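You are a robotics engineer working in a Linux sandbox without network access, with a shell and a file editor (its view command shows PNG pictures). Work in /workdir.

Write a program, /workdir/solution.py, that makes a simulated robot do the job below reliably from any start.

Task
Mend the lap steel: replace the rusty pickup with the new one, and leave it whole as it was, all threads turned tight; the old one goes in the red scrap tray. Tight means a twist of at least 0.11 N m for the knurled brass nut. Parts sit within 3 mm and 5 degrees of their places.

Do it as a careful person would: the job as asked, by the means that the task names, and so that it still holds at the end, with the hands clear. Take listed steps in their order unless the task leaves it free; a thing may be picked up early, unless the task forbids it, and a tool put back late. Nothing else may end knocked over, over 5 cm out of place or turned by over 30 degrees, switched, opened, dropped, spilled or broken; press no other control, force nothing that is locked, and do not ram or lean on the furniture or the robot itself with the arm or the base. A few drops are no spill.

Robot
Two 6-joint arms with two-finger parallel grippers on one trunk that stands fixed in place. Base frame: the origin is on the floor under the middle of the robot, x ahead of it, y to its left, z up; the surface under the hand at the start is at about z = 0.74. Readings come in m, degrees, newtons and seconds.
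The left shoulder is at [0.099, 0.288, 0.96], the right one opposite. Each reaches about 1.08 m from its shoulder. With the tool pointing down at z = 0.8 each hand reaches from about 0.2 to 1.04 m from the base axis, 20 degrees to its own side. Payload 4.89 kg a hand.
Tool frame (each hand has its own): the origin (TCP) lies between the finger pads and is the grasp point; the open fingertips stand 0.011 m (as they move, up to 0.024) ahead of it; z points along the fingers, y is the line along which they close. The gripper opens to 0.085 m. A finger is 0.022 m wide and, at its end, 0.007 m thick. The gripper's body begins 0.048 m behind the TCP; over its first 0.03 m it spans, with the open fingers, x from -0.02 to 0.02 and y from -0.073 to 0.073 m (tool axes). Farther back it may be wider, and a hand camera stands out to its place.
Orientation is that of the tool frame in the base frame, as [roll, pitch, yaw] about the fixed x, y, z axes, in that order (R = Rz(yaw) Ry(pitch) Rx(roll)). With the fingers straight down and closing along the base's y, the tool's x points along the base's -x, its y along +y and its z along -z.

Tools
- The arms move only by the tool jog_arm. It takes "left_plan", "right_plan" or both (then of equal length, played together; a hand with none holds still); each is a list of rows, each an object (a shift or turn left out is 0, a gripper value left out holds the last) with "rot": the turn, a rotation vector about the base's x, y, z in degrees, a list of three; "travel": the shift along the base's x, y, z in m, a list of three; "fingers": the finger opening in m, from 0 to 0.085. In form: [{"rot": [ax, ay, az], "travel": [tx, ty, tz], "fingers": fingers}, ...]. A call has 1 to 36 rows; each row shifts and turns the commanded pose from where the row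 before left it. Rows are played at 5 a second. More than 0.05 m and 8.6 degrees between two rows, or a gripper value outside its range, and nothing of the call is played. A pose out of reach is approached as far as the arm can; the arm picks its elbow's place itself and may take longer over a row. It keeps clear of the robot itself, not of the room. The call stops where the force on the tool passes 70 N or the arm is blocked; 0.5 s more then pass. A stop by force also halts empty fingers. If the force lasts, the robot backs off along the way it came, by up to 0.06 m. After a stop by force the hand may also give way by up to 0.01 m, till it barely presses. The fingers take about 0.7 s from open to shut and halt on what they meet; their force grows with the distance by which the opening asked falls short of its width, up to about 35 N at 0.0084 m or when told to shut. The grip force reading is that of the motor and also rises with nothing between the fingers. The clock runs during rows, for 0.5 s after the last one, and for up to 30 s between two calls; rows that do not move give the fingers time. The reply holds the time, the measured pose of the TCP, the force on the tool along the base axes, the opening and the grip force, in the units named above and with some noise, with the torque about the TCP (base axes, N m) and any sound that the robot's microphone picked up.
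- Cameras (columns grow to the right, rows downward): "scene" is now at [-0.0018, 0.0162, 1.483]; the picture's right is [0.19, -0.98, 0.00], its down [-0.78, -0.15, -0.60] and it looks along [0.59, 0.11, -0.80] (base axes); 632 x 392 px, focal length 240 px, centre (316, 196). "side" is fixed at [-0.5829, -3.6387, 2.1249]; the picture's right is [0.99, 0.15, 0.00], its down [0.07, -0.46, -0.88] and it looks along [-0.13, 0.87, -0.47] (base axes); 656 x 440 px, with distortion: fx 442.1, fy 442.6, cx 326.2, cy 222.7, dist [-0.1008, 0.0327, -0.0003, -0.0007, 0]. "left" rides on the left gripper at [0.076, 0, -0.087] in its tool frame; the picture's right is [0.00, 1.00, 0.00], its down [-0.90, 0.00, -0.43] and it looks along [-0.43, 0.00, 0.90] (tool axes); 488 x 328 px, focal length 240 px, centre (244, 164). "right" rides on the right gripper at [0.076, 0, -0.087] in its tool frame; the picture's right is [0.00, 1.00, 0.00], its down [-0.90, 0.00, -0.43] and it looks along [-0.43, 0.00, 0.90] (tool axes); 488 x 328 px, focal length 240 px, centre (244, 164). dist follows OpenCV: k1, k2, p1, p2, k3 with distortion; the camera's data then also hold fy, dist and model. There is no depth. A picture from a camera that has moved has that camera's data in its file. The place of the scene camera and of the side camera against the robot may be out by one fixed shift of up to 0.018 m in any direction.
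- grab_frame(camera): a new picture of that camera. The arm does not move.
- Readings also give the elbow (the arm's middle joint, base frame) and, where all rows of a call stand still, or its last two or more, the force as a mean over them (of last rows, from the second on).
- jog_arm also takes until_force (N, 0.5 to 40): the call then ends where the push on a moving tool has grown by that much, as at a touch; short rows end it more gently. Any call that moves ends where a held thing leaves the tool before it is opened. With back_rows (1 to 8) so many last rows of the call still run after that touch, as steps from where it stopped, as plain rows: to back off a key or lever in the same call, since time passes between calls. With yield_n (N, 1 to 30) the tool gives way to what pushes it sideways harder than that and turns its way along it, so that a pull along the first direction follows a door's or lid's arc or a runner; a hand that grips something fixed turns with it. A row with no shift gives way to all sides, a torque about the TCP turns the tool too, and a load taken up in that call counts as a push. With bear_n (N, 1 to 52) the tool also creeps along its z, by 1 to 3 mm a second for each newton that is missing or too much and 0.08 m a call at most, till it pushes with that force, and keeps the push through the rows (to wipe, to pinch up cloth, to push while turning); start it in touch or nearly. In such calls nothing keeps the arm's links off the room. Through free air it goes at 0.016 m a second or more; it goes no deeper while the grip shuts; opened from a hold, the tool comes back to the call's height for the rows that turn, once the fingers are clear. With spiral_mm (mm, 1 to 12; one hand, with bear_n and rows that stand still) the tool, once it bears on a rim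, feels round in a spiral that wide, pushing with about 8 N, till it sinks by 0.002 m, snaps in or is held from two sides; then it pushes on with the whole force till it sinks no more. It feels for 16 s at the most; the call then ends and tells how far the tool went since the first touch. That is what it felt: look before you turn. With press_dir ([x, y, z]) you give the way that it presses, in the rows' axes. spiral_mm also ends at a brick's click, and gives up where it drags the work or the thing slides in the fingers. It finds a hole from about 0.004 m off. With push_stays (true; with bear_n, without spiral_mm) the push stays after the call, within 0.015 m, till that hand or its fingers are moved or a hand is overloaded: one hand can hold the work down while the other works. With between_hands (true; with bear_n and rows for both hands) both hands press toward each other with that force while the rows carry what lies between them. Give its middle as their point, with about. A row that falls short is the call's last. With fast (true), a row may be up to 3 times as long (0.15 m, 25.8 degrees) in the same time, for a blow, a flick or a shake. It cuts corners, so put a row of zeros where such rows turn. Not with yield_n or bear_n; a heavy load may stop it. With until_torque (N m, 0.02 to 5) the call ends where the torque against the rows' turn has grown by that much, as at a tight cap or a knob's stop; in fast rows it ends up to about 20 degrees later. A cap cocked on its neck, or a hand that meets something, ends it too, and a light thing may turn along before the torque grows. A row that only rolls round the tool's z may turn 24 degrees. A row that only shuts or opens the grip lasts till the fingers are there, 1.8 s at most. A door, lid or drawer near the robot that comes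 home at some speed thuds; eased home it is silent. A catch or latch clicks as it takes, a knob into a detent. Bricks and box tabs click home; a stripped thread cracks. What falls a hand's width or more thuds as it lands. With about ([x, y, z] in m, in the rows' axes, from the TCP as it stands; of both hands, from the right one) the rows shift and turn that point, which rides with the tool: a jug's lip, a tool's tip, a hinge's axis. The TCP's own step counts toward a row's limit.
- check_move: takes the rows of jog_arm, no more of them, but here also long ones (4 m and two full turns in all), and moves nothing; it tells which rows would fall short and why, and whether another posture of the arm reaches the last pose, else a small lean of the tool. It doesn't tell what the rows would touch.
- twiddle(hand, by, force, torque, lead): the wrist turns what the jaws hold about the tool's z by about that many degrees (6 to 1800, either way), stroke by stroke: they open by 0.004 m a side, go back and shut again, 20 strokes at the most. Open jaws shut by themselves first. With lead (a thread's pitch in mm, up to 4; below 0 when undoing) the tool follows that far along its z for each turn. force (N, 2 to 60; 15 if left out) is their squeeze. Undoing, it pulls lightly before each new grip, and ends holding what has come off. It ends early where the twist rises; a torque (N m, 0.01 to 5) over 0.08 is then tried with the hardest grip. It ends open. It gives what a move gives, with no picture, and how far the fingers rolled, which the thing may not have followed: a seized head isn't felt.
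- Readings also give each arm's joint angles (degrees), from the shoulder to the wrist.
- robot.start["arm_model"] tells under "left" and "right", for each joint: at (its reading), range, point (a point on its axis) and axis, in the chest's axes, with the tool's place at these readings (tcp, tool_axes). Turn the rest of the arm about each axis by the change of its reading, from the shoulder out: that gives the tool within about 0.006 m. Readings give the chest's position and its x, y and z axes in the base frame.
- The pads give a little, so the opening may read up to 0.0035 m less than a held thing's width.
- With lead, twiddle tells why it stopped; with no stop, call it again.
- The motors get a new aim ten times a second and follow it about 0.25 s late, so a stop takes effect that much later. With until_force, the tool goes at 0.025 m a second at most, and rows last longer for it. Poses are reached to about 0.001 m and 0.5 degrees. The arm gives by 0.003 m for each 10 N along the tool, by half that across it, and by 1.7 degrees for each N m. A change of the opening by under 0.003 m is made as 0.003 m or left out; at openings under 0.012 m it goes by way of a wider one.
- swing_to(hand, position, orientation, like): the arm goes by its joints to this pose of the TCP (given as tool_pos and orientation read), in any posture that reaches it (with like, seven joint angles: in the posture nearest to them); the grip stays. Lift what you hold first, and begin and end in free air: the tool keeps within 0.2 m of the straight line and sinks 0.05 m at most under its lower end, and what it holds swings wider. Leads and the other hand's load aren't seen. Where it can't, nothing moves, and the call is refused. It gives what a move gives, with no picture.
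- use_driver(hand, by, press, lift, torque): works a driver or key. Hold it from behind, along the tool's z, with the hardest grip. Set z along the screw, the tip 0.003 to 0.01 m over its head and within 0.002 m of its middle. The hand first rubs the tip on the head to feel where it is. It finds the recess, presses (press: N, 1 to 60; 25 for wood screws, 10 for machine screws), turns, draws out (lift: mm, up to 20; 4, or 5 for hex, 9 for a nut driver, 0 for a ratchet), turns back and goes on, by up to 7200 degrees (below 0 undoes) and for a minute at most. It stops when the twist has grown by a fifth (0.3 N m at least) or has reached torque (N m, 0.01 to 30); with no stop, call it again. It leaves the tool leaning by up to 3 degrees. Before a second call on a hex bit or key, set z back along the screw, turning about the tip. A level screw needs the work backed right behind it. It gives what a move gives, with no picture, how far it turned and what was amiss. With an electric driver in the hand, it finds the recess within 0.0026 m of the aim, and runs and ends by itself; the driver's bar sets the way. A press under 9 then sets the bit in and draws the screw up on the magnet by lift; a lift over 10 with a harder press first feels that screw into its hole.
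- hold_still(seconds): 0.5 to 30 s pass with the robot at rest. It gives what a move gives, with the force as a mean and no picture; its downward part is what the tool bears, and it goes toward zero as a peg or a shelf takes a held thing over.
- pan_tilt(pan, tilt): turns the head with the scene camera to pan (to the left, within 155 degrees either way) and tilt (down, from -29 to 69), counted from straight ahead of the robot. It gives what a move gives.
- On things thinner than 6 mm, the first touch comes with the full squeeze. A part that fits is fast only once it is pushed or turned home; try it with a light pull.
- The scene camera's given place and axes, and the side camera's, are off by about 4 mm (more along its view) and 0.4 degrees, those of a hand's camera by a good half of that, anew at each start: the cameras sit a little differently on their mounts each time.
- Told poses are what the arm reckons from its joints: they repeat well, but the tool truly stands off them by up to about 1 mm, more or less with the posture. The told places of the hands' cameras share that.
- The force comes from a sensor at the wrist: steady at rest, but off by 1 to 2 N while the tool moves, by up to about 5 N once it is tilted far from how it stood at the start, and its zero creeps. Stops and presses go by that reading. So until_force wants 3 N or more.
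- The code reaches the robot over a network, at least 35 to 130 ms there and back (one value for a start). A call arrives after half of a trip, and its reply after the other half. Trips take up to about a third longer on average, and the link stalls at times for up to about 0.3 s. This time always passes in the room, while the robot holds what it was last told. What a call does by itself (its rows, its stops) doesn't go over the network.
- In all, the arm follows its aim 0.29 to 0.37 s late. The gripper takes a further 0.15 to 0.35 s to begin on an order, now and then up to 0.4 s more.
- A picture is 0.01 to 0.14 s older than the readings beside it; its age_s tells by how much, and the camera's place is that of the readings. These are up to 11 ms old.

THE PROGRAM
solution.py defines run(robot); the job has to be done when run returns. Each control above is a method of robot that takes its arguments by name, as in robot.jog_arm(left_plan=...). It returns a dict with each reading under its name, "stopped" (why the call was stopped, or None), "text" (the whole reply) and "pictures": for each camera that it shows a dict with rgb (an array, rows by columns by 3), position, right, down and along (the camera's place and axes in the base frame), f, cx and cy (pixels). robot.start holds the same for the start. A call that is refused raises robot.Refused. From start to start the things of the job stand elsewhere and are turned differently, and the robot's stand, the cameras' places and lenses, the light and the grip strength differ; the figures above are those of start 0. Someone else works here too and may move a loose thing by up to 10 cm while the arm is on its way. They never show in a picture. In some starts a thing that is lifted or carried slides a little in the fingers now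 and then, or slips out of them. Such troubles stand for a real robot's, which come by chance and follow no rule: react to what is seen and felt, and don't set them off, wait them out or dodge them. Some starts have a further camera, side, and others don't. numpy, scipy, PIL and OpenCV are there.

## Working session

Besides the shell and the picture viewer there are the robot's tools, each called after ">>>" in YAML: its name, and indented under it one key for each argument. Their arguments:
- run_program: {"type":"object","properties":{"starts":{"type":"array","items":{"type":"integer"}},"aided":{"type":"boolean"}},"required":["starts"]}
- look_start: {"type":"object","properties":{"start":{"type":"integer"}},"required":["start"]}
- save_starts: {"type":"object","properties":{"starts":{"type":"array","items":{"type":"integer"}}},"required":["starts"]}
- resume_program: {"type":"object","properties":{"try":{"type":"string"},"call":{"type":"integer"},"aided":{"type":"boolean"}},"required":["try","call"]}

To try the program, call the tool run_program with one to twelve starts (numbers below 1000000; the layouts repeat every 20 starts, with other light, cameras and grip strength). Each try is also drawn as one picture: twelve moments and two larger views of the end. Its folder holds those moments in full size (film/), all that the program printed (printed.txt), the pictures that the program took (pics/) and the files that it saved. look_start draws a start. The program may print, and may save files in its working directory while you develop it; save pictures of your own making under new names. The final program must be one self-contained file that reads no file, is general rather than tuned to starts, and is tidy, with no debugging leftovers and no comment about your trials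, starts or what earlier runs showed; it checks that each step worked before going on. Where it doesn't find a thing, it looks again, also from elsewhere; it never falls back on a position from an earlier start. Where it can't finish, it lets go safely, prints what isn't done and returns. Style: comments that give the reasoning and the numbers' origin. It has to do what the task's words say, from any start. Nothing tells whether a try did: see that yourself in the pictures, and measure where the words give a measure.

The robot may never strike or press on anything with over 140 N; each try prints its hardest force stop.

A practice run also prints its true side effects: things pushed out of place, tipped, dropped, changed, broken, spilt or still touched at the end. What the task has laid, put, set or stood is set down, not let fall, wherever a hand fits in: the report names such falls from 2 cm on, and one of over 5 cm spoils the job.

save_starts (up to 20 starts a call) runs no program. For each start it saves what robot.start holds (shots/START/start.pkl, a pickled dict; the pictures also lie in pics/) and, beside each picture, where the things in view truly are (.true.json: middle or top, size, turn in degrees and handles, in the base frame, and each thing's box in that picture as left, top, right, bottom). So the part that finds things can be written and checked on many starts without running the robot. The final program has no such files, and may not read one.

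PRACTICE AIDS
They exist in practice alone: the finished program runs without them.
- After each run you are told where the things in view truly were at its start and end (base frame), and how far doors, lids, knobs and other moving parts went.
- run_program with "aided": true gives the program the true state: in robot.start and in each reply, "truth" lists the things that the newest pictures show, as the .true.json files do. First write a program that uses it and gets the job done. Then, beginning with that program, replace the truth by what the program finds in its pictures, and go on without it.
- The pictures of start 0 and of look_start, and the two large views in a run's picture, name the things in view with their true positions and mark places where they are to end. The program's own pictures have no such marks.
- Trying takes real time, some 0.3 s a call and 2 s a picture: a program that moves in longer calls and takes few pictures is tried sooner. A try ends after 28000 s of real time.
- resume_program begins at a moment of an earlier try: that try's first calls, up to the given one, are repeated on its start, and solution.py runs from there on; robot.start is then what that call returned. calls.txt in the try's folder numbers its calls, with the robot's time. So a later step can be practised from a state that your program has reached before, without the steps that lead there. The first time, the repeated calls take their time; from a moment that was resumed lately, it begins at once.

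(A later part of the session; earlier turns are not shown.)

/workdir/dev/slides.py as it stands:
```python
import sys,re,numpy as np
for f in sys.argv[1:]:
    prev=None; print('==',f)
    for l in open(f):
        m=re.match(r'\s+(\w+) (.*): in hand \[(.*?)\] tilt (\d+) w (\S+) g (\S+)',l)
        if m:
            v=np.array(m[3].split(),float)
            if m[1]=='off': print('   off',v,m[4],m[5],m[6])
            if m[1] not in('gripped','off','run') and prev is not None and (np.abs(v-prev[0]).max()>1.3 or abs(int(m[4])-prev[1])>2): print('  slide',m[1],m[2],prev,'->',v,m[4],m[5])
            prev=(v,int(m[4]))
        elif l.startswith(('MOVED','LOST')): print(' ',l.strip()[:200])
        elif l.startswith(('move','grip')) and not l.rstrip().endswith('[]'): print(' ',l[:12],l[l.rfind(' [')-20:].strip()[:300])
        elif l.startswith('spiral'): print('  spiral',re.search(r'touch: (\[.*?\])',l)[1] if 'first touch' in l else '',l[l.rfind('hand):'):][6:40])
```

```bash
cd /workdir && python3 dev/slides.py runs/015*/out.txt
```

```text
== runs/015_start10/out.txt
   off [-0.6  0.4 23.1] 3 0.0199 29.7
  spiral [-0.001, -0.0007, 0.0001]  it sank and bears again, or is he
  spiral [-0.0024, 0.001, -0.0004] 
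  slide down knurled brass nut (array([ 0.3, -0.3, 22.4]), 0) -> [ 1.7 -0.4 21.6] 0 0.0191
== runs/015_start11/out.txt
   off [ 0.4 -0.6 23.3] 1 0.02 28.6
  spiral [0.0004, -0.0001, -0.0086]  it sank and bears again, or is he
== runs/015_start12/out.txt
   off [-0.4  0.1 23.3] 1 0.0199 35.8
  spiral [-0.0013, 0.0004, -0.0001]  it sank and bears again, or is he
== runs/015_start13/out.txt
   off [ 0.4 -0.2 22. ] 4 0.0196 31.7
  slide carried knurled brass nut (array([ 0. , -0.3, 21.9]), 4) -> [-0.6  0.4 21. ] 1 0.0196
  slide down knurled brass nut (array([ 0. ,  0.1, 21.9]), 1) -> [ 2.   0.2 21.9] 0 0.0191
== runs/015_start14/out.txt
   off [ 0.  -0.3 23.9] 1 0.0201 29.4
== runs/015_start15/out.txt
   off [ 0.2 -0.4 23.2] 2 0.0199 40.3
  spiral [-0.0004, 0.0001, -0.0094]  it sank and bears again, or is he
  spiral [-0.0002, 0.0001, -0.0055]  it sank and bears again, or is he
== runs/015_start16/out.txt
   off [ 0.5 -0.5 23.9] 2 0.02 26.6
  spiral [-0.0003, 0.0003, -0.0092]  it sank and bears again, or is he
== runs/015_start17/out.txt
   off [ 0.3  0.4 22.7] 1 0.02 28.5
  spiral [0.0, 0.0001, -0.0091]  it sank and bears again, or is he
== runs/015_start18/out.txt
   off [ 0.3 -0.3 22. ] 1 0.02 44.6
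  slide carried new pickup (array([ 0.7, -0.5, 25.8]), 0) -> [ 0.5  0.1 28.3] 0 0.0341
  spiral [-0.0008, 0.0009, 0.0002] 
== runs/015_start7/out.txt
   off [ 0.   0.1 23.5] 2 0.0201 33.7
  slide carried rusty pickup (array([-0.1, -0.8, 23.9]), 0) -> [ 0.1  0.1 25.2] 0 0.0338
== runs/015_start8/out.txt
   off [ 0.5  0.  23.9] 1 0.02 44.1
== runs/015_start9/out.txt
   off [ 0.5 -0.6 23.2] 0 0.02 43.5
  slide carried hand rest (array([ 1.5, -0.4, 20.8]), 1) -> [ 1.1 -0.2 24.2] 1 0.022
  move t=250.8 -0.02] w=0.0 g=28.3 ['stopped in row 4 (left hand): the held thing left the tool; the commanded pose is now the measured one']
  slide raised rusty pickup (array([-0.8,  0. , 24.3]), 0) -> [-0.5 -0.  39.3] 0 0.0
  LOST rusty pickup {'name': 'rusty pickup', 'centre': [0.625, 0.05, 0.777], 'size': [0.034, 0.07, 0.022], 'yaw': -90.0, 'tilt': 0, 'foot_top_z': [0.766, 0.788]}
  slide carried rusty pickup (array([-0.2,  0.5, 24.7]), 0) -> [-0.1  0.7 29.2] 0 0.0341
  slide carried new pickup (array([-0.5,  0.6, 25.7]), 0) -> [-0.6 -0.2 27.9] 0 0.0341
  spiral [0.0001, -0.0006, -0.0088]  it sank and bears again, or is he
  spiral [-0.0002, 0.0001, -0.0054]  it sank and bears again, or is he
```

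```bash
cd /workdir && for s in 014_start1 014_start4 015_start10 015_start13 015_start18 015_start8; do echo $s; awk '/over knurled/{n++} n==2' runs/$s/out.txt | grep -v '^twiddle' | head -6 | sed 's/o=\[[^]]*\]//; s/T=\[[^]]*\]//; s/knurled brass //' | cut -c1-250; done
```

```text
014_start1
   over nut: in hand [ 0.2  0.2 21. ] tilt 0 w 0.02 g 30.5 at [0.516, 0.051, 0.82] -90.0
touch t=346.3 p=[0.5163, 0.0501, 0.8329]  F=[-1.2, -0.6, -0.7]  w=0.0196 g=31.0 ['stopped in row 9 (le']
   down nut: in hand [ 2.3 -0.2 20.9] tilt 0 w 0.0196 g 31.0 at [0.514, 0.05, 0.812] -82.0
turn t=348.8 p=[0.5142, 0.0503, 0.8326]  F=[-6.3, 0.5, 3.9]  w=0.0193 g=30.6 []
pull t=350.7 p=[0.5142, 0.0503, 0.8326]  F=[-3.4, 0.2, 0.7]  w=0.0193 g=30.2 ['stopped in row 7 (le']
   run down nut: in hand [ 0.1 -0.6 21.5] tilt 0 w 0.0292 g 0.1 at [0.514, 0.05, 0.806] -87.0
014_start4
   over nut: in hand [ 0.1 -0.4 21.5] tilt 0 w 0.0201 g 23.9 at [0.616, 0.101, 0.819] -92.0
touch t=371.1 p=[0.616, 0.1007, 0.8328]  F=[0.1, -0.2, 0.5]  w=0.0201 g=23.4 ['stopped in row 10 (l']
   down nut: in hand [ 1.1  0.3 20.8] tilt 0 w 0.0201 g 23.4 at [0.615, 0.101, 0.812] -89.0
turn t=373.5 p=[0.6133, 0.101, 0.8322]  F=[-8.5, 0.4, 4.4]  w=0.0201 g=23.9 []
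pull t=374.7 p=[0.6133, 0.101, 0.8322]  F=[-5.5, -0.8, 1.5]  w=0.0201 g=23.7 ['stopped in row 3 (le']
   run down nut: in hand [ 1.  -0.4 21.5] tilt 0 w 0.0304 g 0.0 at [0.614, 0.101, 0.806] -93.0
015_start10
   over nut: in hand [ 0.3 -0.3 22.4] tilt 0 w 0.0191 g 30.1 at [0.517, 0.049, 0.82] -109.0
touch t=356.0 p=[0.5167, 0.0494, 0.8336]  F=[0.2, 0.6, -0.1]  w=0.0191 g=29.4 ['stopped in row 10 (l']
   down nut: in hand [ 1.7 -0.4 21.6] tilt 0 w 0.0191 g 29.4 at [0.515, 0.049, 0.812] -109.0
turn t=358.7 p=[0.5146, 0.0492, 0.8332]  F=[-6.8, 2.6, 2.8]  w=0.0191 g=29.8 []
pull t=359.9 p=[0.5146, 0.0492, 0.8332]  F=[-4.2, 3.4, 0.2]  w=0.0191 g=30.0 ['stopped in row 3 (le']
   run down nut: in hand [ 0.5  0.5 22.5] tilt 0 w 0.0293 g 0.1 at [0.515, 0.05, 0.806] -115.0
015_start13
   over nut: in hand [ 0.   0.1 21.9] tilt 1 w 0.0196 g 31.7 at [0.518, 0.15, 0.82] -98.0
touch t=327.5 p=[0.518, 0.1498, 0.8339]  F=[-0.8, -0.3, 0.4]  w=0.0191 g=31.8 ['stopped in row 10 (l']
   down nut: in hand [ 2.   0.2 21.9] tilt 0 w 0.0191 g 31.8 at [0.516, 0.15, 0.812] -107.0
turn t=330.0 p=[0.5153, 0.1501, 0.8329]  F=[-9.3, 0.7, 4.9]  w=0.0191 g=31.5 []
pull t=331.2 p=[0.5153, 0.1501, 0.8329]  F=[-6.3, -0.7, 1.9]  w=0.0191 g=31.7 ['stopped in row 3 (le']
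   run down nut: in hand [-0.7 -0.3 22.6] tilt 0 w 0.0293 g 0.0 at [0.517, 0.15, 0.806] -111.0
015_start18
   over nut: in hand [ 0.2  0.2 20.9] tilt 1 w 0.02 g 45.1 at [0.617, 0.051, 0.82] -90.0
touch t=363.3 p=[0.6168, 0.0506, 0.8332]  F=[0.3, -0.3, -0.1]  w=0.02 g=44.9 ['stopped in row 10 (l']
   down nut: in hand [ 0.8 -0.6 21.2] tilt 0 w 0.02 g 44.9 at [0.616, 0.05, 0.812] -86.0
turn t=366.0 p=[0.6158, 0.0504, 0.8326]  F=[-2.8, -2.8, 2.0]  w=0.02 g=45.3 []
pull t=368.2 p=[0.6158, 0.0503, 0.8326]  F=[0.0, -1.4, -0.7]  w=0.02 g=44.6 ['stopped in row 8 (le']
   run down nut: in hand [ 0.1  0.3 22. ] tilt 0 w 0.0299 g 0.1 at [0.616, 0.051, 0.806] -87.0
015_start8
   over nut: in hand [-0.2 -1.2 21.8] tilt 1 w 0.02 g 43.9 at [0.517, 0.049, 0.82] -91.0
touch t=333.8 p=[0.5167, 0.0504, 0.834]  F=[-0.5, 0.8, 0.5]  w=0.02 g=44.5 ['stopped in row 10 (l']
   down nut: in hand [-0.3 -0.4 22. ] tilt 0 w 0.02 g 44.5 at [0.517, 0.05, 0.812] -91.0
turn t=336.3 p=[0.5153, 0.0504, 0.8337]  F=[-6.7, 0.4, 4.6]  w=0.02 g=43.5 []
pull t=338.1 p=[0.5153, 0.0504, 0.8337]  F=[-3.6, -0.3, 1.2]  w=0.02 g=43.8 ['stopped in row 6 (le']
   run down nut: in hand [-0.2 -0.8 24.1] tilt 0 w 0.0297 g 0.1 at [0.516, 0.05, 0.806] -96.0
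```

```bash
cd /workdir && cat > dev/data.py <<'EOF'
import pickle, glob, numpy as np, cv2
def logs(pat='runs/01[45]_start*'):
    for d in sorted(glob.glob('/workdir/' + pat), key=lambda d: int(d.split('start')[-1])):
        try: yield d.split('/')[-1], pickle.load(open(d + '/log.pkl', 'rb'))
        except FileNotFoundError: pass
def mont(ims, cols, out='/workdir/view/a.png', labels=None, sc=1):
    ims = [cv2.resize(np.ascontiguousarray(i[..., ::-1]), None, fx=sc, fy=sc, interpolation=cv2.INTER_CUBIC if sc >= 1 else cv2.INTER_AREA) for i in ims]
    for k, i in enumerate(ims):
        if labels: cv2.putText(i, str(labels[k]), (3, 12), 0, 0.42, (0, 255, 255), 1)
    H = max(i.shape[0] for i in ims); W = max(i.shape[1] for i in ims)
    ims = [np.pad(i, ((0, H - i.shape[0]), (0, W - i.shape[1]), (0, 0))) for i in ims]
    while len(ims) % cols: ims.append(ims[0] * 0)
    cv2.imwrite(out, np.vstack([np.hstack(ims[k:k + cols]) for k in range(0, len(ims), cols)]))
EOF
cd dev && python3 -c "
from data import *
ims=[];lab=[]
for n,L in logs():
    c=[e for e in L if e['tag']=='calib']
    if n.endswith('start1'): ims+=[e['pic']['rgb'] for e in c]; lab+=[n]*5
    elif len(ims)<20: ims.append(c[1]['pic']['rgb']); lab.append(n)
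mont(ims,5,labels=lab,sc=0.75)
"
```

```text
(no output)
```

View /workdir/view/a.png

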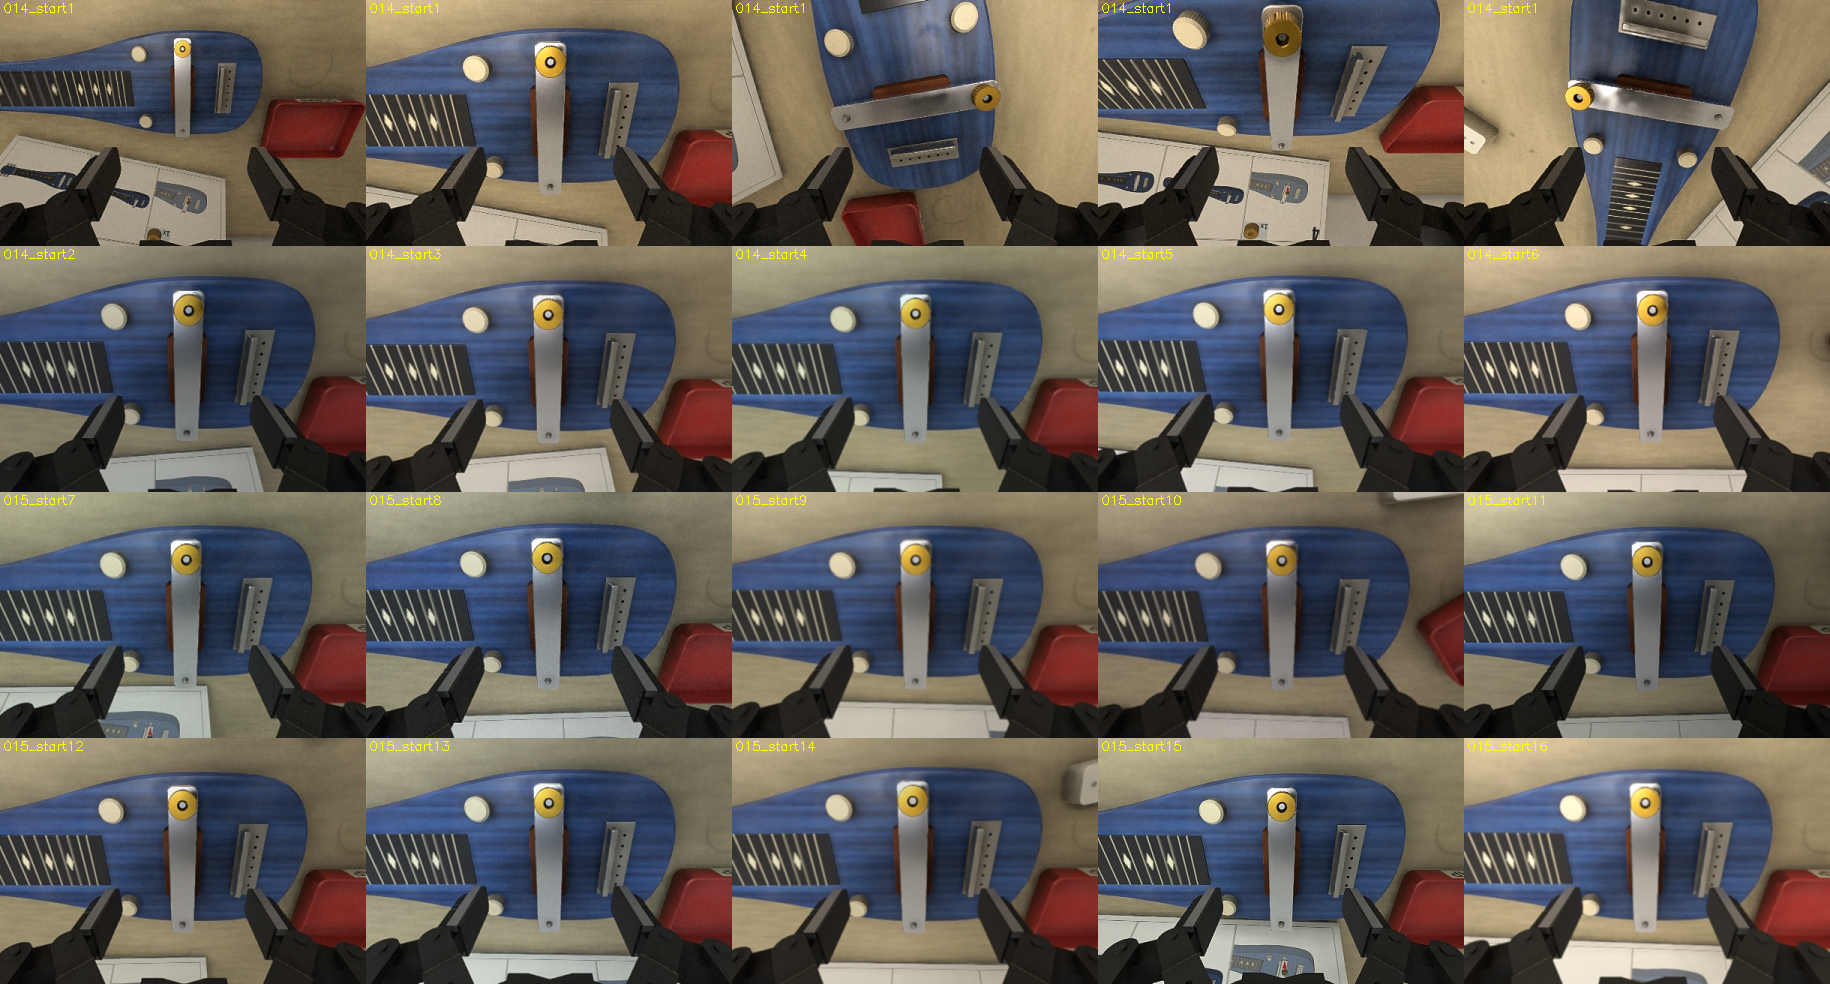

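```bash
cd /workdir/dev && cat > ortho0.py <<'EOF'
from data import *
def ortho(p, x0, x1, y0, y1, z, res):
    X, Y = np.meshgrid(np.arange(x0, x1, res), np.arange(y0, y1, res), indexing='ij')
    P = np.stack([X, Y, np.full_like(X, z)], -1) - p['position']
    d = P @ p['along']
    return cv2.remap(p['rgb'], (p['cx'] + p['f'] * (P @ p['right']) / d - .5).astype('f4'), (p['cy'] + p['f'] * (P @ p['down']) / d - .5).astype('f4'), cv2.INTER_CUBIC)
if __name__ == '__main__':
    n, L = list(logs('runs/015_start15'))[0]
    e = [e for e in L if e['tag'] == 'calib'][0]
    e2 = [e for e in L if e['tag'] == 'above rusty pickup'][0]
    res = 0.00025
    out = []
    for e, y0, y1 in ((e2, -0.19, 0.13),):
        im = ortho(e['pic'], 0.575 - 0.09, 0.575 + 0.09, 0.05 + y0, 0.05 + y1, 0.778, res)
        for k in range(0, im.shape[1], 40):
            im[::4, k] = 255
            if k % 80 == 0: cv2.putText(im, str(round(y0 * 1000 + k / 4)), (k, 12), 0, 0.4, (255, 255, 0))
        for k in range(0, im.shape[0], 40):
            im[k, ::4] = 255; cv2.putText(im, str(round(-90 + k / 4)), (0, k), 0, 0.4, (255, 255, 0))
        out.append(im)
    e = [e for e in L if e['tag'] == 'above new pickup'][0]
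    f = cv2.resize((255 * (e['pic']['rgb'][185:325, 80:200] / 255.) ** 0.6).astype('u1'), None, fx=5, fy=5, interpolation=cv2.INTER_CUBIC)
    from scipy.spatial.transform import Rotation as Rot
    R = Rot.from_euler('xyz', e['ori'], degrees=True); p = e['pic']
    print(R.inv().apply(p['position'] - e['pos']), R.inv().apply([p['right'], p['down'], p['along']]))
    for x in (-.011, .011):
        for y in (-.04265, -.04965):
            for z in (0.0112, 0.0112 - 0.0375):
                P = R.apply([x, y, z]) + e['pos'] - p['position']; d = P @ p['along']
                u, v = p['cx'] + p['f'] * (P @ p['right']) / d, p['cy'] + p['f'] * (P @ p['down']) / d
                cv2.circle(f, (int((u - 80) * 5), int((v - 185) * 5)), 3, (255, 0, 0), -1)
    cv2.imwrite('../view/a.png', np.hstack([out[0][:700], f])[..., ::-1])
    M = []
    for n, L in logs():
        M.append(np.mean([np.r_[Rot.from_euler('xyz', e['ori'], degrees=True).inv().apply(np.array([e['pic']['position'] - e['pos'], e['pic']['along']])).ravel()] for e in L if e['tag'] != 'scene'], 0))
    print(np.mean(M, 0), np.std(M, 0))
EOF
python3 ortho0.py
```

```text
[ 0.0749315   0.00072079 -0.08809802] [[-6.26971852e-05  9.99993071e-01  8.90632656e-04]
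 [-9.02918210e-01  2.24966677e-04 -4.29801833e-01]
 [-4.29886735e-01 -8.61792168e-04  9.03002493e-01]]
[ 7.54851297e-02 -6.06099630e-05 -8.77704463e-02 -4.30414369e-01
 -3.30706516e-04  9.02634041e-01] [0.00046648 0.00057587 0.00010967 0.00062068 0.00070898 0.000294  ]
```

View /workdir/view/a.png

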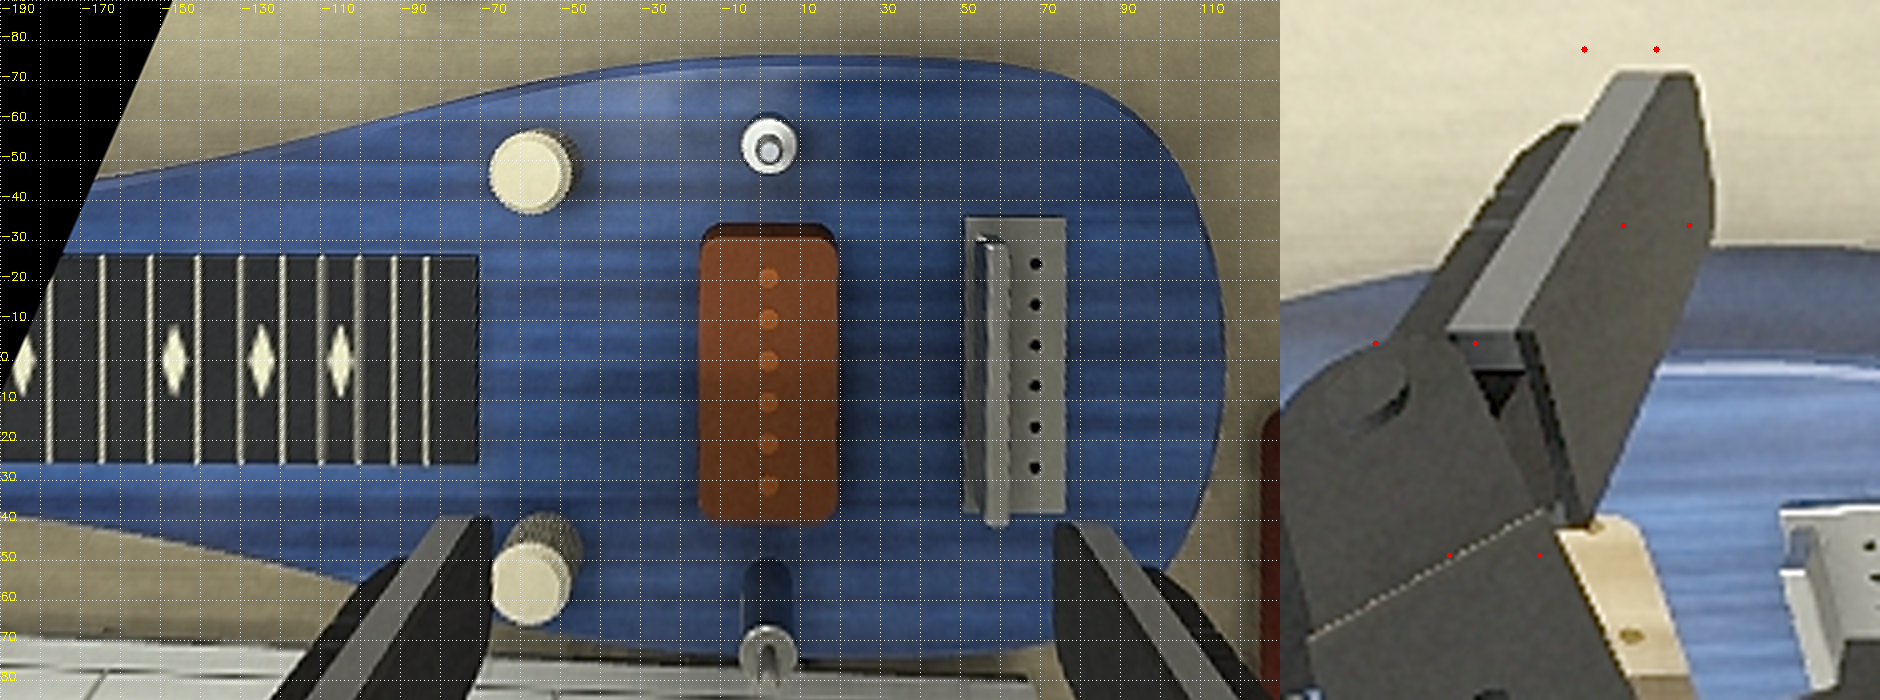

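```bash
cd /workdir/dev && python3 -c "
from data import *
from scipy.spatial.transform import Rotation as Rot
np.set_printoptions(precision=2,suppress=True,linewidth=200)
for n,L in logs('runs/015_start1[56]'):
  for e in L[1:7]+L[10:50:10]:
    R=Rot.from_euler('xyz',e['ori'],degrees=True);p=e['pic']
    Rc=Rot.from_matrix(np.array([p['right'],p['down'],p['along']]).T)
    N=Rot.from_matrix(np.array([[0,1,0],[-.9026,0,-.4304],[-.4304,0,.9026]]).T)
    print(e['tag'][:14],e['pos'],e['ori'],1000*R.inv().apply(p['position']-e['pos']),(R.inv()*Rc*N.inv()).as_rotvec(degrees=True),p['age_s'])
"
```

```text
calib [0.57 0.05 0.96] [179.9, 0.0, -180.0] [ 75.     1.15 -88.  ] [0.12 0.02 0.01] 0.029
calib [0.58 0.05 0.85] [180.0, -0.1, -180.0] [ 74.85   1.   -87.27] [ 0.04 -0.05  0.  ] 0.036
calib [0.58 0.07 0.86] [-179.9, -0.1, -100.1] [ 75.12  -0.1  -87.87] [ 0.01 -0.    0.03] 0.026
calib [0.58 0.05 0.86] [179.9, 25.4, -179.9] [ 74.82   0.64 -87.45] [ 0.03  0.   -0.05] 0.032
calib [0.58 0.03 0.86] [-179.7, -0.2, 99.8] [ 76.37   1.01 -87.74] [0.05 0.07 0.05] 0.042
near knurled b [0.52 0.05 0.86] [179.9, 0.2, -179.9] [ 75.09   0.49 -88.16] [ 0.01  0.04 -0.15] 0.052
carried knurle [0.41 0.05 0.86] [-179.9, 0.1, -179.6] [ 75.14   0.87 -87.93] [ 0.06 -0.01 -0.01] 0.05
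carried hand r [ 0.4  -0.05  0.86] [180.0, 0.1, 179.9] [ 74.95   0.67 -87.73] [ 0.02  0.06 -0.05] 0.043
carried rusty  [0.66 0.28 0.86] [179.9, 0.0, -179.6] [ 74.9    0.58 -87.7 ] [ 0.06  0.04 -0.02] 0.05
carried new pi [0.58 0.05 0.86] [-180.0, 0.1, -179.9] [ 74.85   0.83 -87.73] [ 0.06  0.01 -0.02] 0.047
calib [0.57 0.05 0.96] [179.9, -0.1, 180.0] [ 75.05  -0.15 -87.57] [ 0.16  0.02 -0.09] 0.018
calib [0.57 0.05 0.85] [-179.9, 0.0, 180.0] [ 74.9   -0.45 -87.3 ] [ 0.14 -0.06 -0.08] 0.025
calib [0.58 0.07 0.86] [-179.9, 0.2, -99.9] [ 76.07  -0.49 -87.77] [ 0.04  0.14 -0.05] 0.013
calib [0.58 0.05 0.86] [179.6, 24.8, 179.6] [ 74.81  -0.12 -87.23] [ 0.13  0.   -0.06] 0.016
calib [0.57 0.03 0.86] [-179.8, 0.0, 100.0] [ 75.01   0.43 -87.5 ] [ 0.03 -0.12 -0.14] 0.028
near knurled b [0.52 0.05 0.86] [-179.8, 0.1, -179.6] [ 75.15  -0.58 -87.53] [ 0.05  0.   -0.03] 0.017
carried knurle [0.41 0.05 0.86] [179.8, 0.0, -179.8] [ 75.2   -0.43 -87.6 ] [ 0.1   0.05 -0.1 ] 0.015
carried hand r [ 0.4  -0.05  0.86] [-180.0, 0.0, 179.8] [ 75.    -0.66 -87.6 ] [ 0.07  0.08 -0.03] 0.026
carried rusty  [0.66 0.28 0.86] [179.9, -0.2, -179.9] [ 75.21  -0.52 -87.24] [ 0.12  0.02 -0.07] 0.013
carried new pi [0.58 0.05 0.86] [179.9, -0.1, 179.7] [ 75.35  -0.24 -87.77] [ 0.12  0.05 -0.07] 0.036
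```

```bash
cd /workdir/dev && cat > vis0.py <<'EOF'
import numpy as np, cv2
from scipy.spatial.transform import Rotation as Rot
def frame(p=(0, 0, 0), R=None):
    T = np.eye(4); T[:3, 3] = p
    if R is not None: T[:3, :3] = R
    return T
def small(v): return frame(v[:3], Rot.from_rotvec(v[3:]).as_matrix())
def apply(T, P): return P @ T[:3, :3].T + T[:3, 3]
inv = np.linalg.inv
MOUNT = frame([0.0755, 0, -0.0878], Rot.from_matrix(np.array([[0, 1, 0], [-.9026, 0, -.4304], [-.4304, 0, .9026]]).T).as_matrix())
class View:
    def __init__(s, p):
        s.rgb = p['rgb']; s.f = p['f']; s.c = np.array([p['cx'], p['cy']]) - 0.5
        s.cam = frame(p['position'], Rot.from_matrix(np.array([p['right'], p['down'], p['along']]).T).as_matrix())
        s.tool = s.cam @ inv(MOUNT)
        s.img = cv2.GaussianBlur(p['rgb'].astype('f4'), (0, 0), 0.6)
    def pix(s, Pc): return s.c + s.f * Pc[..., :2] / Pc[..., 2:]
# edges: rows of x y z, nx ny nz (outward), polarity (+1 inside brighter)
def line(a, b, n, pol=0, k=8):
    t = (np.arange(k) + .5)[:, None] / k
    return np.c_[np.array(a) * (1 - t) + np.array(b) * t, np.tile(np.subtract(b, a) / np.linalg.norm(np.subtract(b, a)), (k, 1)), np.tile(n, (k, 1)), np.full(k, pol)]
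def circle(c, r, pol=0, k=12):
    a = np.arange(k) * 2 * np.pi / k
    n = np.c_[np.cos(a), np.sin(a), 0 * a]
    return np.c_[c + r * n, -n[:, 1], n[:, 0], 0 * a, n, np.full(k, pol)]
def measure(v, Tc, E, reach):
    P = apply(Tc, E[:, :3]); u = v.pix(P)
    t = v.pix(apply(Tc, E[:, :3] + 1e-4 * E[:, 3:6])) - u; t /= np.linalg.norm(t, axis=1)[:, None]
    n = np.c_[-t[:, 1], t[:, 0]]
    n *= np.sign(((v.pix(apply(Tc, E[:, :3] + 1e-4 * E[:, 6:9])) - u) * n).sum(1))[:, None]
    s = np.arange(-reach - 1, reach + 1.01, 0.5)
    prof = 0
    for a in (-1, 0, 1):
        m = (u[:, None] + a * t[:, None] + s[None, :, None] * n[:, None]).astype('f4')
        prof = prof + cv2.remap(v.img, m, None, cv2.INTER_CUBIC, borderMode=cv2.BORDER_REPLICATE) / 3
    g = prof[:, :-2] - prof[:, 2:]
    mag = np.sqrt((g ** 2).mean(2))
    ok = (mag[:, 1:-1] >= mag[:, :-2]) & (mag[:, 1:-1] > mag[:, 2:]) & (g.mean(2)[:, 1:-1] * E[:, 9:] >= 0)
    sc = ok * mag[:, 1:-1] * np.exp(-0.5 * (s[2:-2] / reach) ** 2 * 2)
    j = sc.argmax(1) + 1; i = np.arange(len(E))
    a, b, c = mag[i, j - 1], mag[i, j], mag[i, j + 1]
    off = s[j + 1] + 0.25 * (a - c) / np.minimum(a - 2 * b + c, -1e-6)
    H, W = v.rgb.shape[:2]
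    good = (sc.max(1) > 0) & (b > 4) & (u[:, 0] > 3) & (u[:, 0] < W - 4) & (u[:, 1] > 3) & (u[:, 1] < H - 4)
    return u + np.where(good, off, 0)[:, None] * n, n, good * np.minimum(b / 12, 1)
def draw(v, Tc, E, meas=None, sc=3, im=None):
    if im is None: im = cv2.resize(v.rgb, None, fx=sc, fy=sc, interpolation=cv2.INTER_CUBIC)
    for k, u in enumerate(v.pix(apply(Tc, E[:, :3]))):
        cv2.circle(im, tuple(np.round(((u + .5) * sc - .5) * 8).astype(int).tolist()), 8, (0, 255, 0) if meas is None or meas[2][k] > 0 else (255, 0, 0), -1, cv2.LINE_AA, 3)
    return im
EOF
cat > ba.py <<'EOF'
from data import *; from vis0 import *
import sys
from scipy.optimize import least_squares
np.set_printoptions(precision=2, suppress=True, linewidth=200)
S0 = dict(bx=37, by0=48, by1=74, bz=38, hy=66, hd=10.3, hr=1.6, fx=26, fx2=26, fy=-72, fz=38.5, fw=0.8, fzz=38.5, pw=11, pi=42.65, pt=6.5, tip=11.2, pl=37.5)
S0.update({f'f{i}': y for i, y in enumerate([-85.5, -93.7, -102.5, -111.7, -121.5, -132, -142.8, -154.5])})
FIX = ('tip',)
def guitar(s):
    g = type('o', (), s); E = []
    for k in (-1, 1):
        E.append(line([k * g.bx, g.by0 + 2, g.bz], [k * g.bx, g.by1 - 2, g.bz], [k, 0, 0], 0, 6))
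        E.append(line([k * g.fx, -74, g.fz], [k * g.fx2, -160, g.fz], [k, 0, 0], -1, 24))
    E.append(line([-g.bx + 2, g.by1, g.bz], [g.bx - 2, g.by1, g.bz], [0, 1, 0], 0, 16))
    for i in range(6): E.append(circle(np.array([(i - 2.5) * g.hd, g.hy, g.bz]), g.hr, -1, 8))
    for i in range(8):
        for k in (-1, 1): E.append(line([-23, s[f'f{i}'] + k * g.fw, g.fzz], [23, s[f'f{i}'] + k * g.fw, g.fzz], [0, k, 0], 1, 4))
    E = np.vstack(E); E[:, :3] /= 1000; return E
def fingers(s):
    g = type('o', (), s); E = []
    for k in (-1, 1):
        a, b = k * g.pi, k * (g.pi + g.pt)
        E += [line([g.pw, a + k, g.tip], [g.pw, b - k, g.tip], [0, 0, 1], -1, 6), line([g.pw - 2, a, g.tip], [-g.pw + 2, a, g.tip], [0, -k, 0], -1, 10),
              line([-g.pw, a, g.tip - 2], [-g.pw, a, g.tip - 33], [0, -k, 0], -1, 14), line([g.pw, a, g.tip - 2], [g.pw, a, g.tip - 35], [0, -k, 0], 0, 10),
              line([g.pw, b, g.tip - 2], [g.pw, b, g.tip - 35], [0, k, 0], 0, 10), line([g.pw, a + k, g.tip - g.pl], [g.pw, b - k, g.tip - g.pl], [0, 0, -1], 0, 5)]
    E = np.vstack(E); E[:, :3] /= 1000; return E
FM = np.zeros((328, 488), 'u1'); cv2.fillPoly(FM, [np.array([[0, 265], [100, 235], [135, 192], [172, 192], [176, 240], [165, 328], [0, 328]])], 1); FM |= FM[:, ::-1]
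if __name__ == '__main__':
    useA = len(sys.argv) > 1
    D = []
    for n, L in logs():
        c = [e for e in L if e['tag'] == 'calib']
        r = [t for t in c[0]['truth'] if t['name'] == 'hand rest'][0]['centre']
        V = [View(e['pic']) for e in c]
        if useA:
            for v, e in zip(V, c): v.tool = frame(e['pos'], Rot.from_euler('xyz', e['ori'], degrees=True).as_matrix())
        D.append((n, V, frame([r[0], r[1], 0.74])))
    keys = [k for k in S0 if k not in FIX]; S = dict(S0)
    X = np.zeros((len(D), 12))
    U = np.array([1e-3] * 3 + [np.pi / 180] * 3)
    def poses(d, x):
        M = MOUNT @ small(x[:6] * U)
        return [inv(v.tool @ M) @ d[2] @ small(x[6:] * U) for v in d[1]], inv(M)
    def res(d, x, EG, EF, ms):
        Tg, Tf = poses(d, x); r = []
        for v, T, (mg, mf) in zip(d[1], Tg, ms):
            r += [((v.pix(apply(T, EG[:, :3])) - mg[0]) * mg[1]).sum(1) * mg[2], ((v.pix(apply(Tf, EF[:, :3])) - mf[0]) * mf[1]).sum(1) * mf[2]]
        return np.concatenate(r)
    for it, reach in enumerate([9, 9, 6, 6, 4, 4, 3, 3, 3, 2, 2, 2, 2, 2, 2, 2]):
        EG, EF = guitar(S), fingers(S)
        dE = [(guitar({**S, k: S[k] + .01}), fingers({**S, k: S[k] + .01})) for k in keys]
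        ns = len(keys); A = np.zeros((ns + X.size,) * 2); B = np.zeros(len(A)); MS = []; rr = []
        for i, d in enumerate(D):
            Tg, Tf = poses(d, X[i]); ms = []
            for v, T in zip(d[1], Tg):
                mg = list(measure(v, T, EG, reach)); u = np.clip(mg[0].astype(int), 0, [487, 327]); mg[2] = mg[2] * (1 - FM[u[:, 1], u[:, 0]])
                if it < 3: mg[2][-64:] = 0
                ms.append((mg, measure(v, Tf, EF, reach)))
            MS.append(ms)
            r = res(d, X[i], EG, EF, ms); rr.append(r)
            J = np.array([(res(d, X[i], a, b, ms) - r) / .01 for a, b in dE] + [(res(d, X[i] + .01 * e, EG, EF, ms) - r) / .01 for e in np.eye(12)]).T
            w = 1 / (1 + (r / (0.2 * reach)) ** 2)
            idx = np.r_[np.arange(ns), ns + 12 * i + np.arange(12)]
            A[np.ix_(idx, idx)] += J.T @ (J * w[:, None]); B[idx] -= J.T @ (w * r)
            pr = 1 / np.array([3, 3, 3, .3, .3, .3, .7, .7, .7, .05, .05, .05]) ** 2
            A[idx[ns:], idx[ns:]] += pr; B[idx[ns:]] -= pr * X[i]
        A[range(ns), range(ns)] += 1e7 if it < 3 else 0.01
        dx = np.linalg.solve(A, B); X += dx[ns:].reshape(X.shape)
        for k, v in zip(keys, dx): S[k] += v
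    r = np.concatenate(rr); print('median abs res', np.median(np.abs(r[r != 0])))
    print({k: round(float(v), 2) for k, v in S.items()})
    for d, x, r in zip(D, X, rr):
        if not useA: print(d[0], MOUNT[:3, :3] @ x[:3], x[3:], np.median(np.abs(r[r != 0])).round(2))
    print(X.mean(0), X.std(0))
    if not useA:
        pickle.dump((S, {d[0]: (MOUNT @ small(x[:6] * U), x[6:9] / 1000) for d, x in zip(D, X)}), open('ba.pkl', 'wb'))
        Tg, Tf = poses(D[14], X[14])
        mont([draw(v, Tf, EF, m[1], 2, draw(v, T, EG, m[0], 2)) for v, T, m in zip(D[14][1], Tg, MS[14])][1:3], 2)
EOF
python3 ba.py; python3 ba.py A
```

```text
median abs res 0.15387078374624838
{'bx': 37.71, 'by0': 48.0, 'by1': 75.71, 'bz': 39.62, 'hy': 67.96, 'hd': 10.38, 'hr': 1.2, 'fx': 27.15, 'fx2': 27.0, 'fy': -72.0, 'fz': 37.42, 'fw': 1.08, 'fzz': 38.32, 'pw': 12.05, 'pi': 43.09, 'pt': 5.08, 'tip': 11.2, 'pl': 39.64, 'f0': -87.9, 'f1': -96.1, 'f2': -105.3, 'f3': -109.98, 'f4': -124.78, 'f5': -135.7, 'f6': -146.68, 'f7': -158.97}
014_start1 [-3.64 -0.96  0.84] [-0.06  0.1   0.07  0.43 -0.63 -0.11 -0.01 -0.   -0.  ] 0.11
014_start2 [-1.02 -3.17  0.24] [-0.17  0.09  0.18 -0.62  0.07  0.11 -0.02 -0.    0.01] 0.2
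014_start3 [1.13 0.88 0.24] [ 0.05 -0.06 -0.01  0.18 -0.79  0.15  0.02 -0.01  0.02] 0.13
014_start4 [ 0.56 -0.4  -1.35] [ 0.18 -0.19 -0.06  1.04  0.33  0.69  0.01 -0.01 -0.01] 0.15
014_start5 [ 2.21 -0.18 -1.87] [-0.74  0.6   0.26  0.91  1.58 -1.51 -0.01 -0.   -0.01] 0.55
014_start6 [-2.65 -2.07  1.2 ] [ 0.12 -0.05 -0.13 -0.54 -0.6   0.15 -0.   -0.01 -0.  ] 0.12
015_start7 [ 1.36 -2.67  0.21] [ 0.05  0.17  0.19  0.65  0.18 -0.24  0.02  0.    0.01] 0.14
015_start8 [-0.32  0.55  2.81] [ 0.24  0.14  0.07 -1.32  1.13 -0.47 -0.03 -0.01  0.04] 0.14
015_start9 [ 0.36 -0.58  0.75] [ 0.25 -0.06 -0.08  0.39  0.3   0.25 -0.   -0.    0.  ] 0.19
015_start10 [0.48 0.42 1.72] [ 0.17 -0.09  0.1  -0.17 -1.12  0.7   0.02  0.   -0.02] 0.21
015_start11 [ 1.15 -0.95  1.13] [ 0.07  0.06  0.09 -0.1   0.99  0.45  0.02 -0.   -0.01] 0.13
015_start12 [ 0.36 -0.48 -2.17] [ 0.22  0.04 -0.03 -0.07 -0.9  -0.08  0.02 -0.   -0.04] 0.13
015_start13 [-0.7  -0.05 -2.81] [-0.01 -0.24  0.05  1.06 -0.25  0.2  -0.   -0.   -0.01] 0.11
015_start14 [-2.08  0.57  1.95] [ 0.14  0.11  0.24 -0.52 -1.18 -0.01  0.01 -0.01 -0.  ] 0.19
015_start15 [ 2.41 -0.85 -4.91] [-0.07 -0.15 -0.29  0.57  0.3   0.44 -0.01 -0.01  0.01] 0.16
015_start16 [-1.13  1.19 -1.54] [ 0.2   0.11 -0.25  0.06 -0.8  -0.43 -0.01 -0.    0.03] 0.21
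015_start17 [ 0.42  1.6  -2.99] [-0.14 -0.1  -0.18  0.16  0.84 -0.34  0.01 -0.    0.01] 0.12
015_start18 [ 0.21  2.47 -2.14] [ 0.31  0.13  0.04 -0.51  0.58  0.05 -0.02 -0.01 -0.02] 0.16
[-0.26  0.25 -0.41  0.05  0.03  0.01  0.09 -0.   -0.    0.   -0.   -0.  ] [1.4  1.29 2.19 0.23 0.18 0.15 0.63 0.8  0.49 0.02 0.   0.02]
median abs res 0.16201104223729365
{'bx': 37.66, 'by0': 48.0, 'by1': 75.74, 'bz': 39.6, 'hy': 67.98, 'hd': 10.37, 'hr': 1.2, 'fx': 27.12, 'fx2': 26.93, 'fy': -72.0, 'fz': 37.3, 'fw': 1.14, 'fzz': 38.2, 'pw': 12.03, 'pi': 43.02, 'pt': 5.08, 'tip': 11.2, 'pl': 39.54, 'f0': -87.81, 'f1': -96.0, 'f2': -105.19, 'f3': -109.79, 'f4': -124.63, 'f5': -129.79, 'f6': -146.51, 'f7': -152.65}
[-0.25  0.47 -0.17  0.15  0.02  0.01 -0.15  0.    0.    0.   -0.   -0.  ] [1.41 1.29 2.16 0.17 0.16 0.16 0.26 0.52 0.54 0.01 0.   0.01]
```

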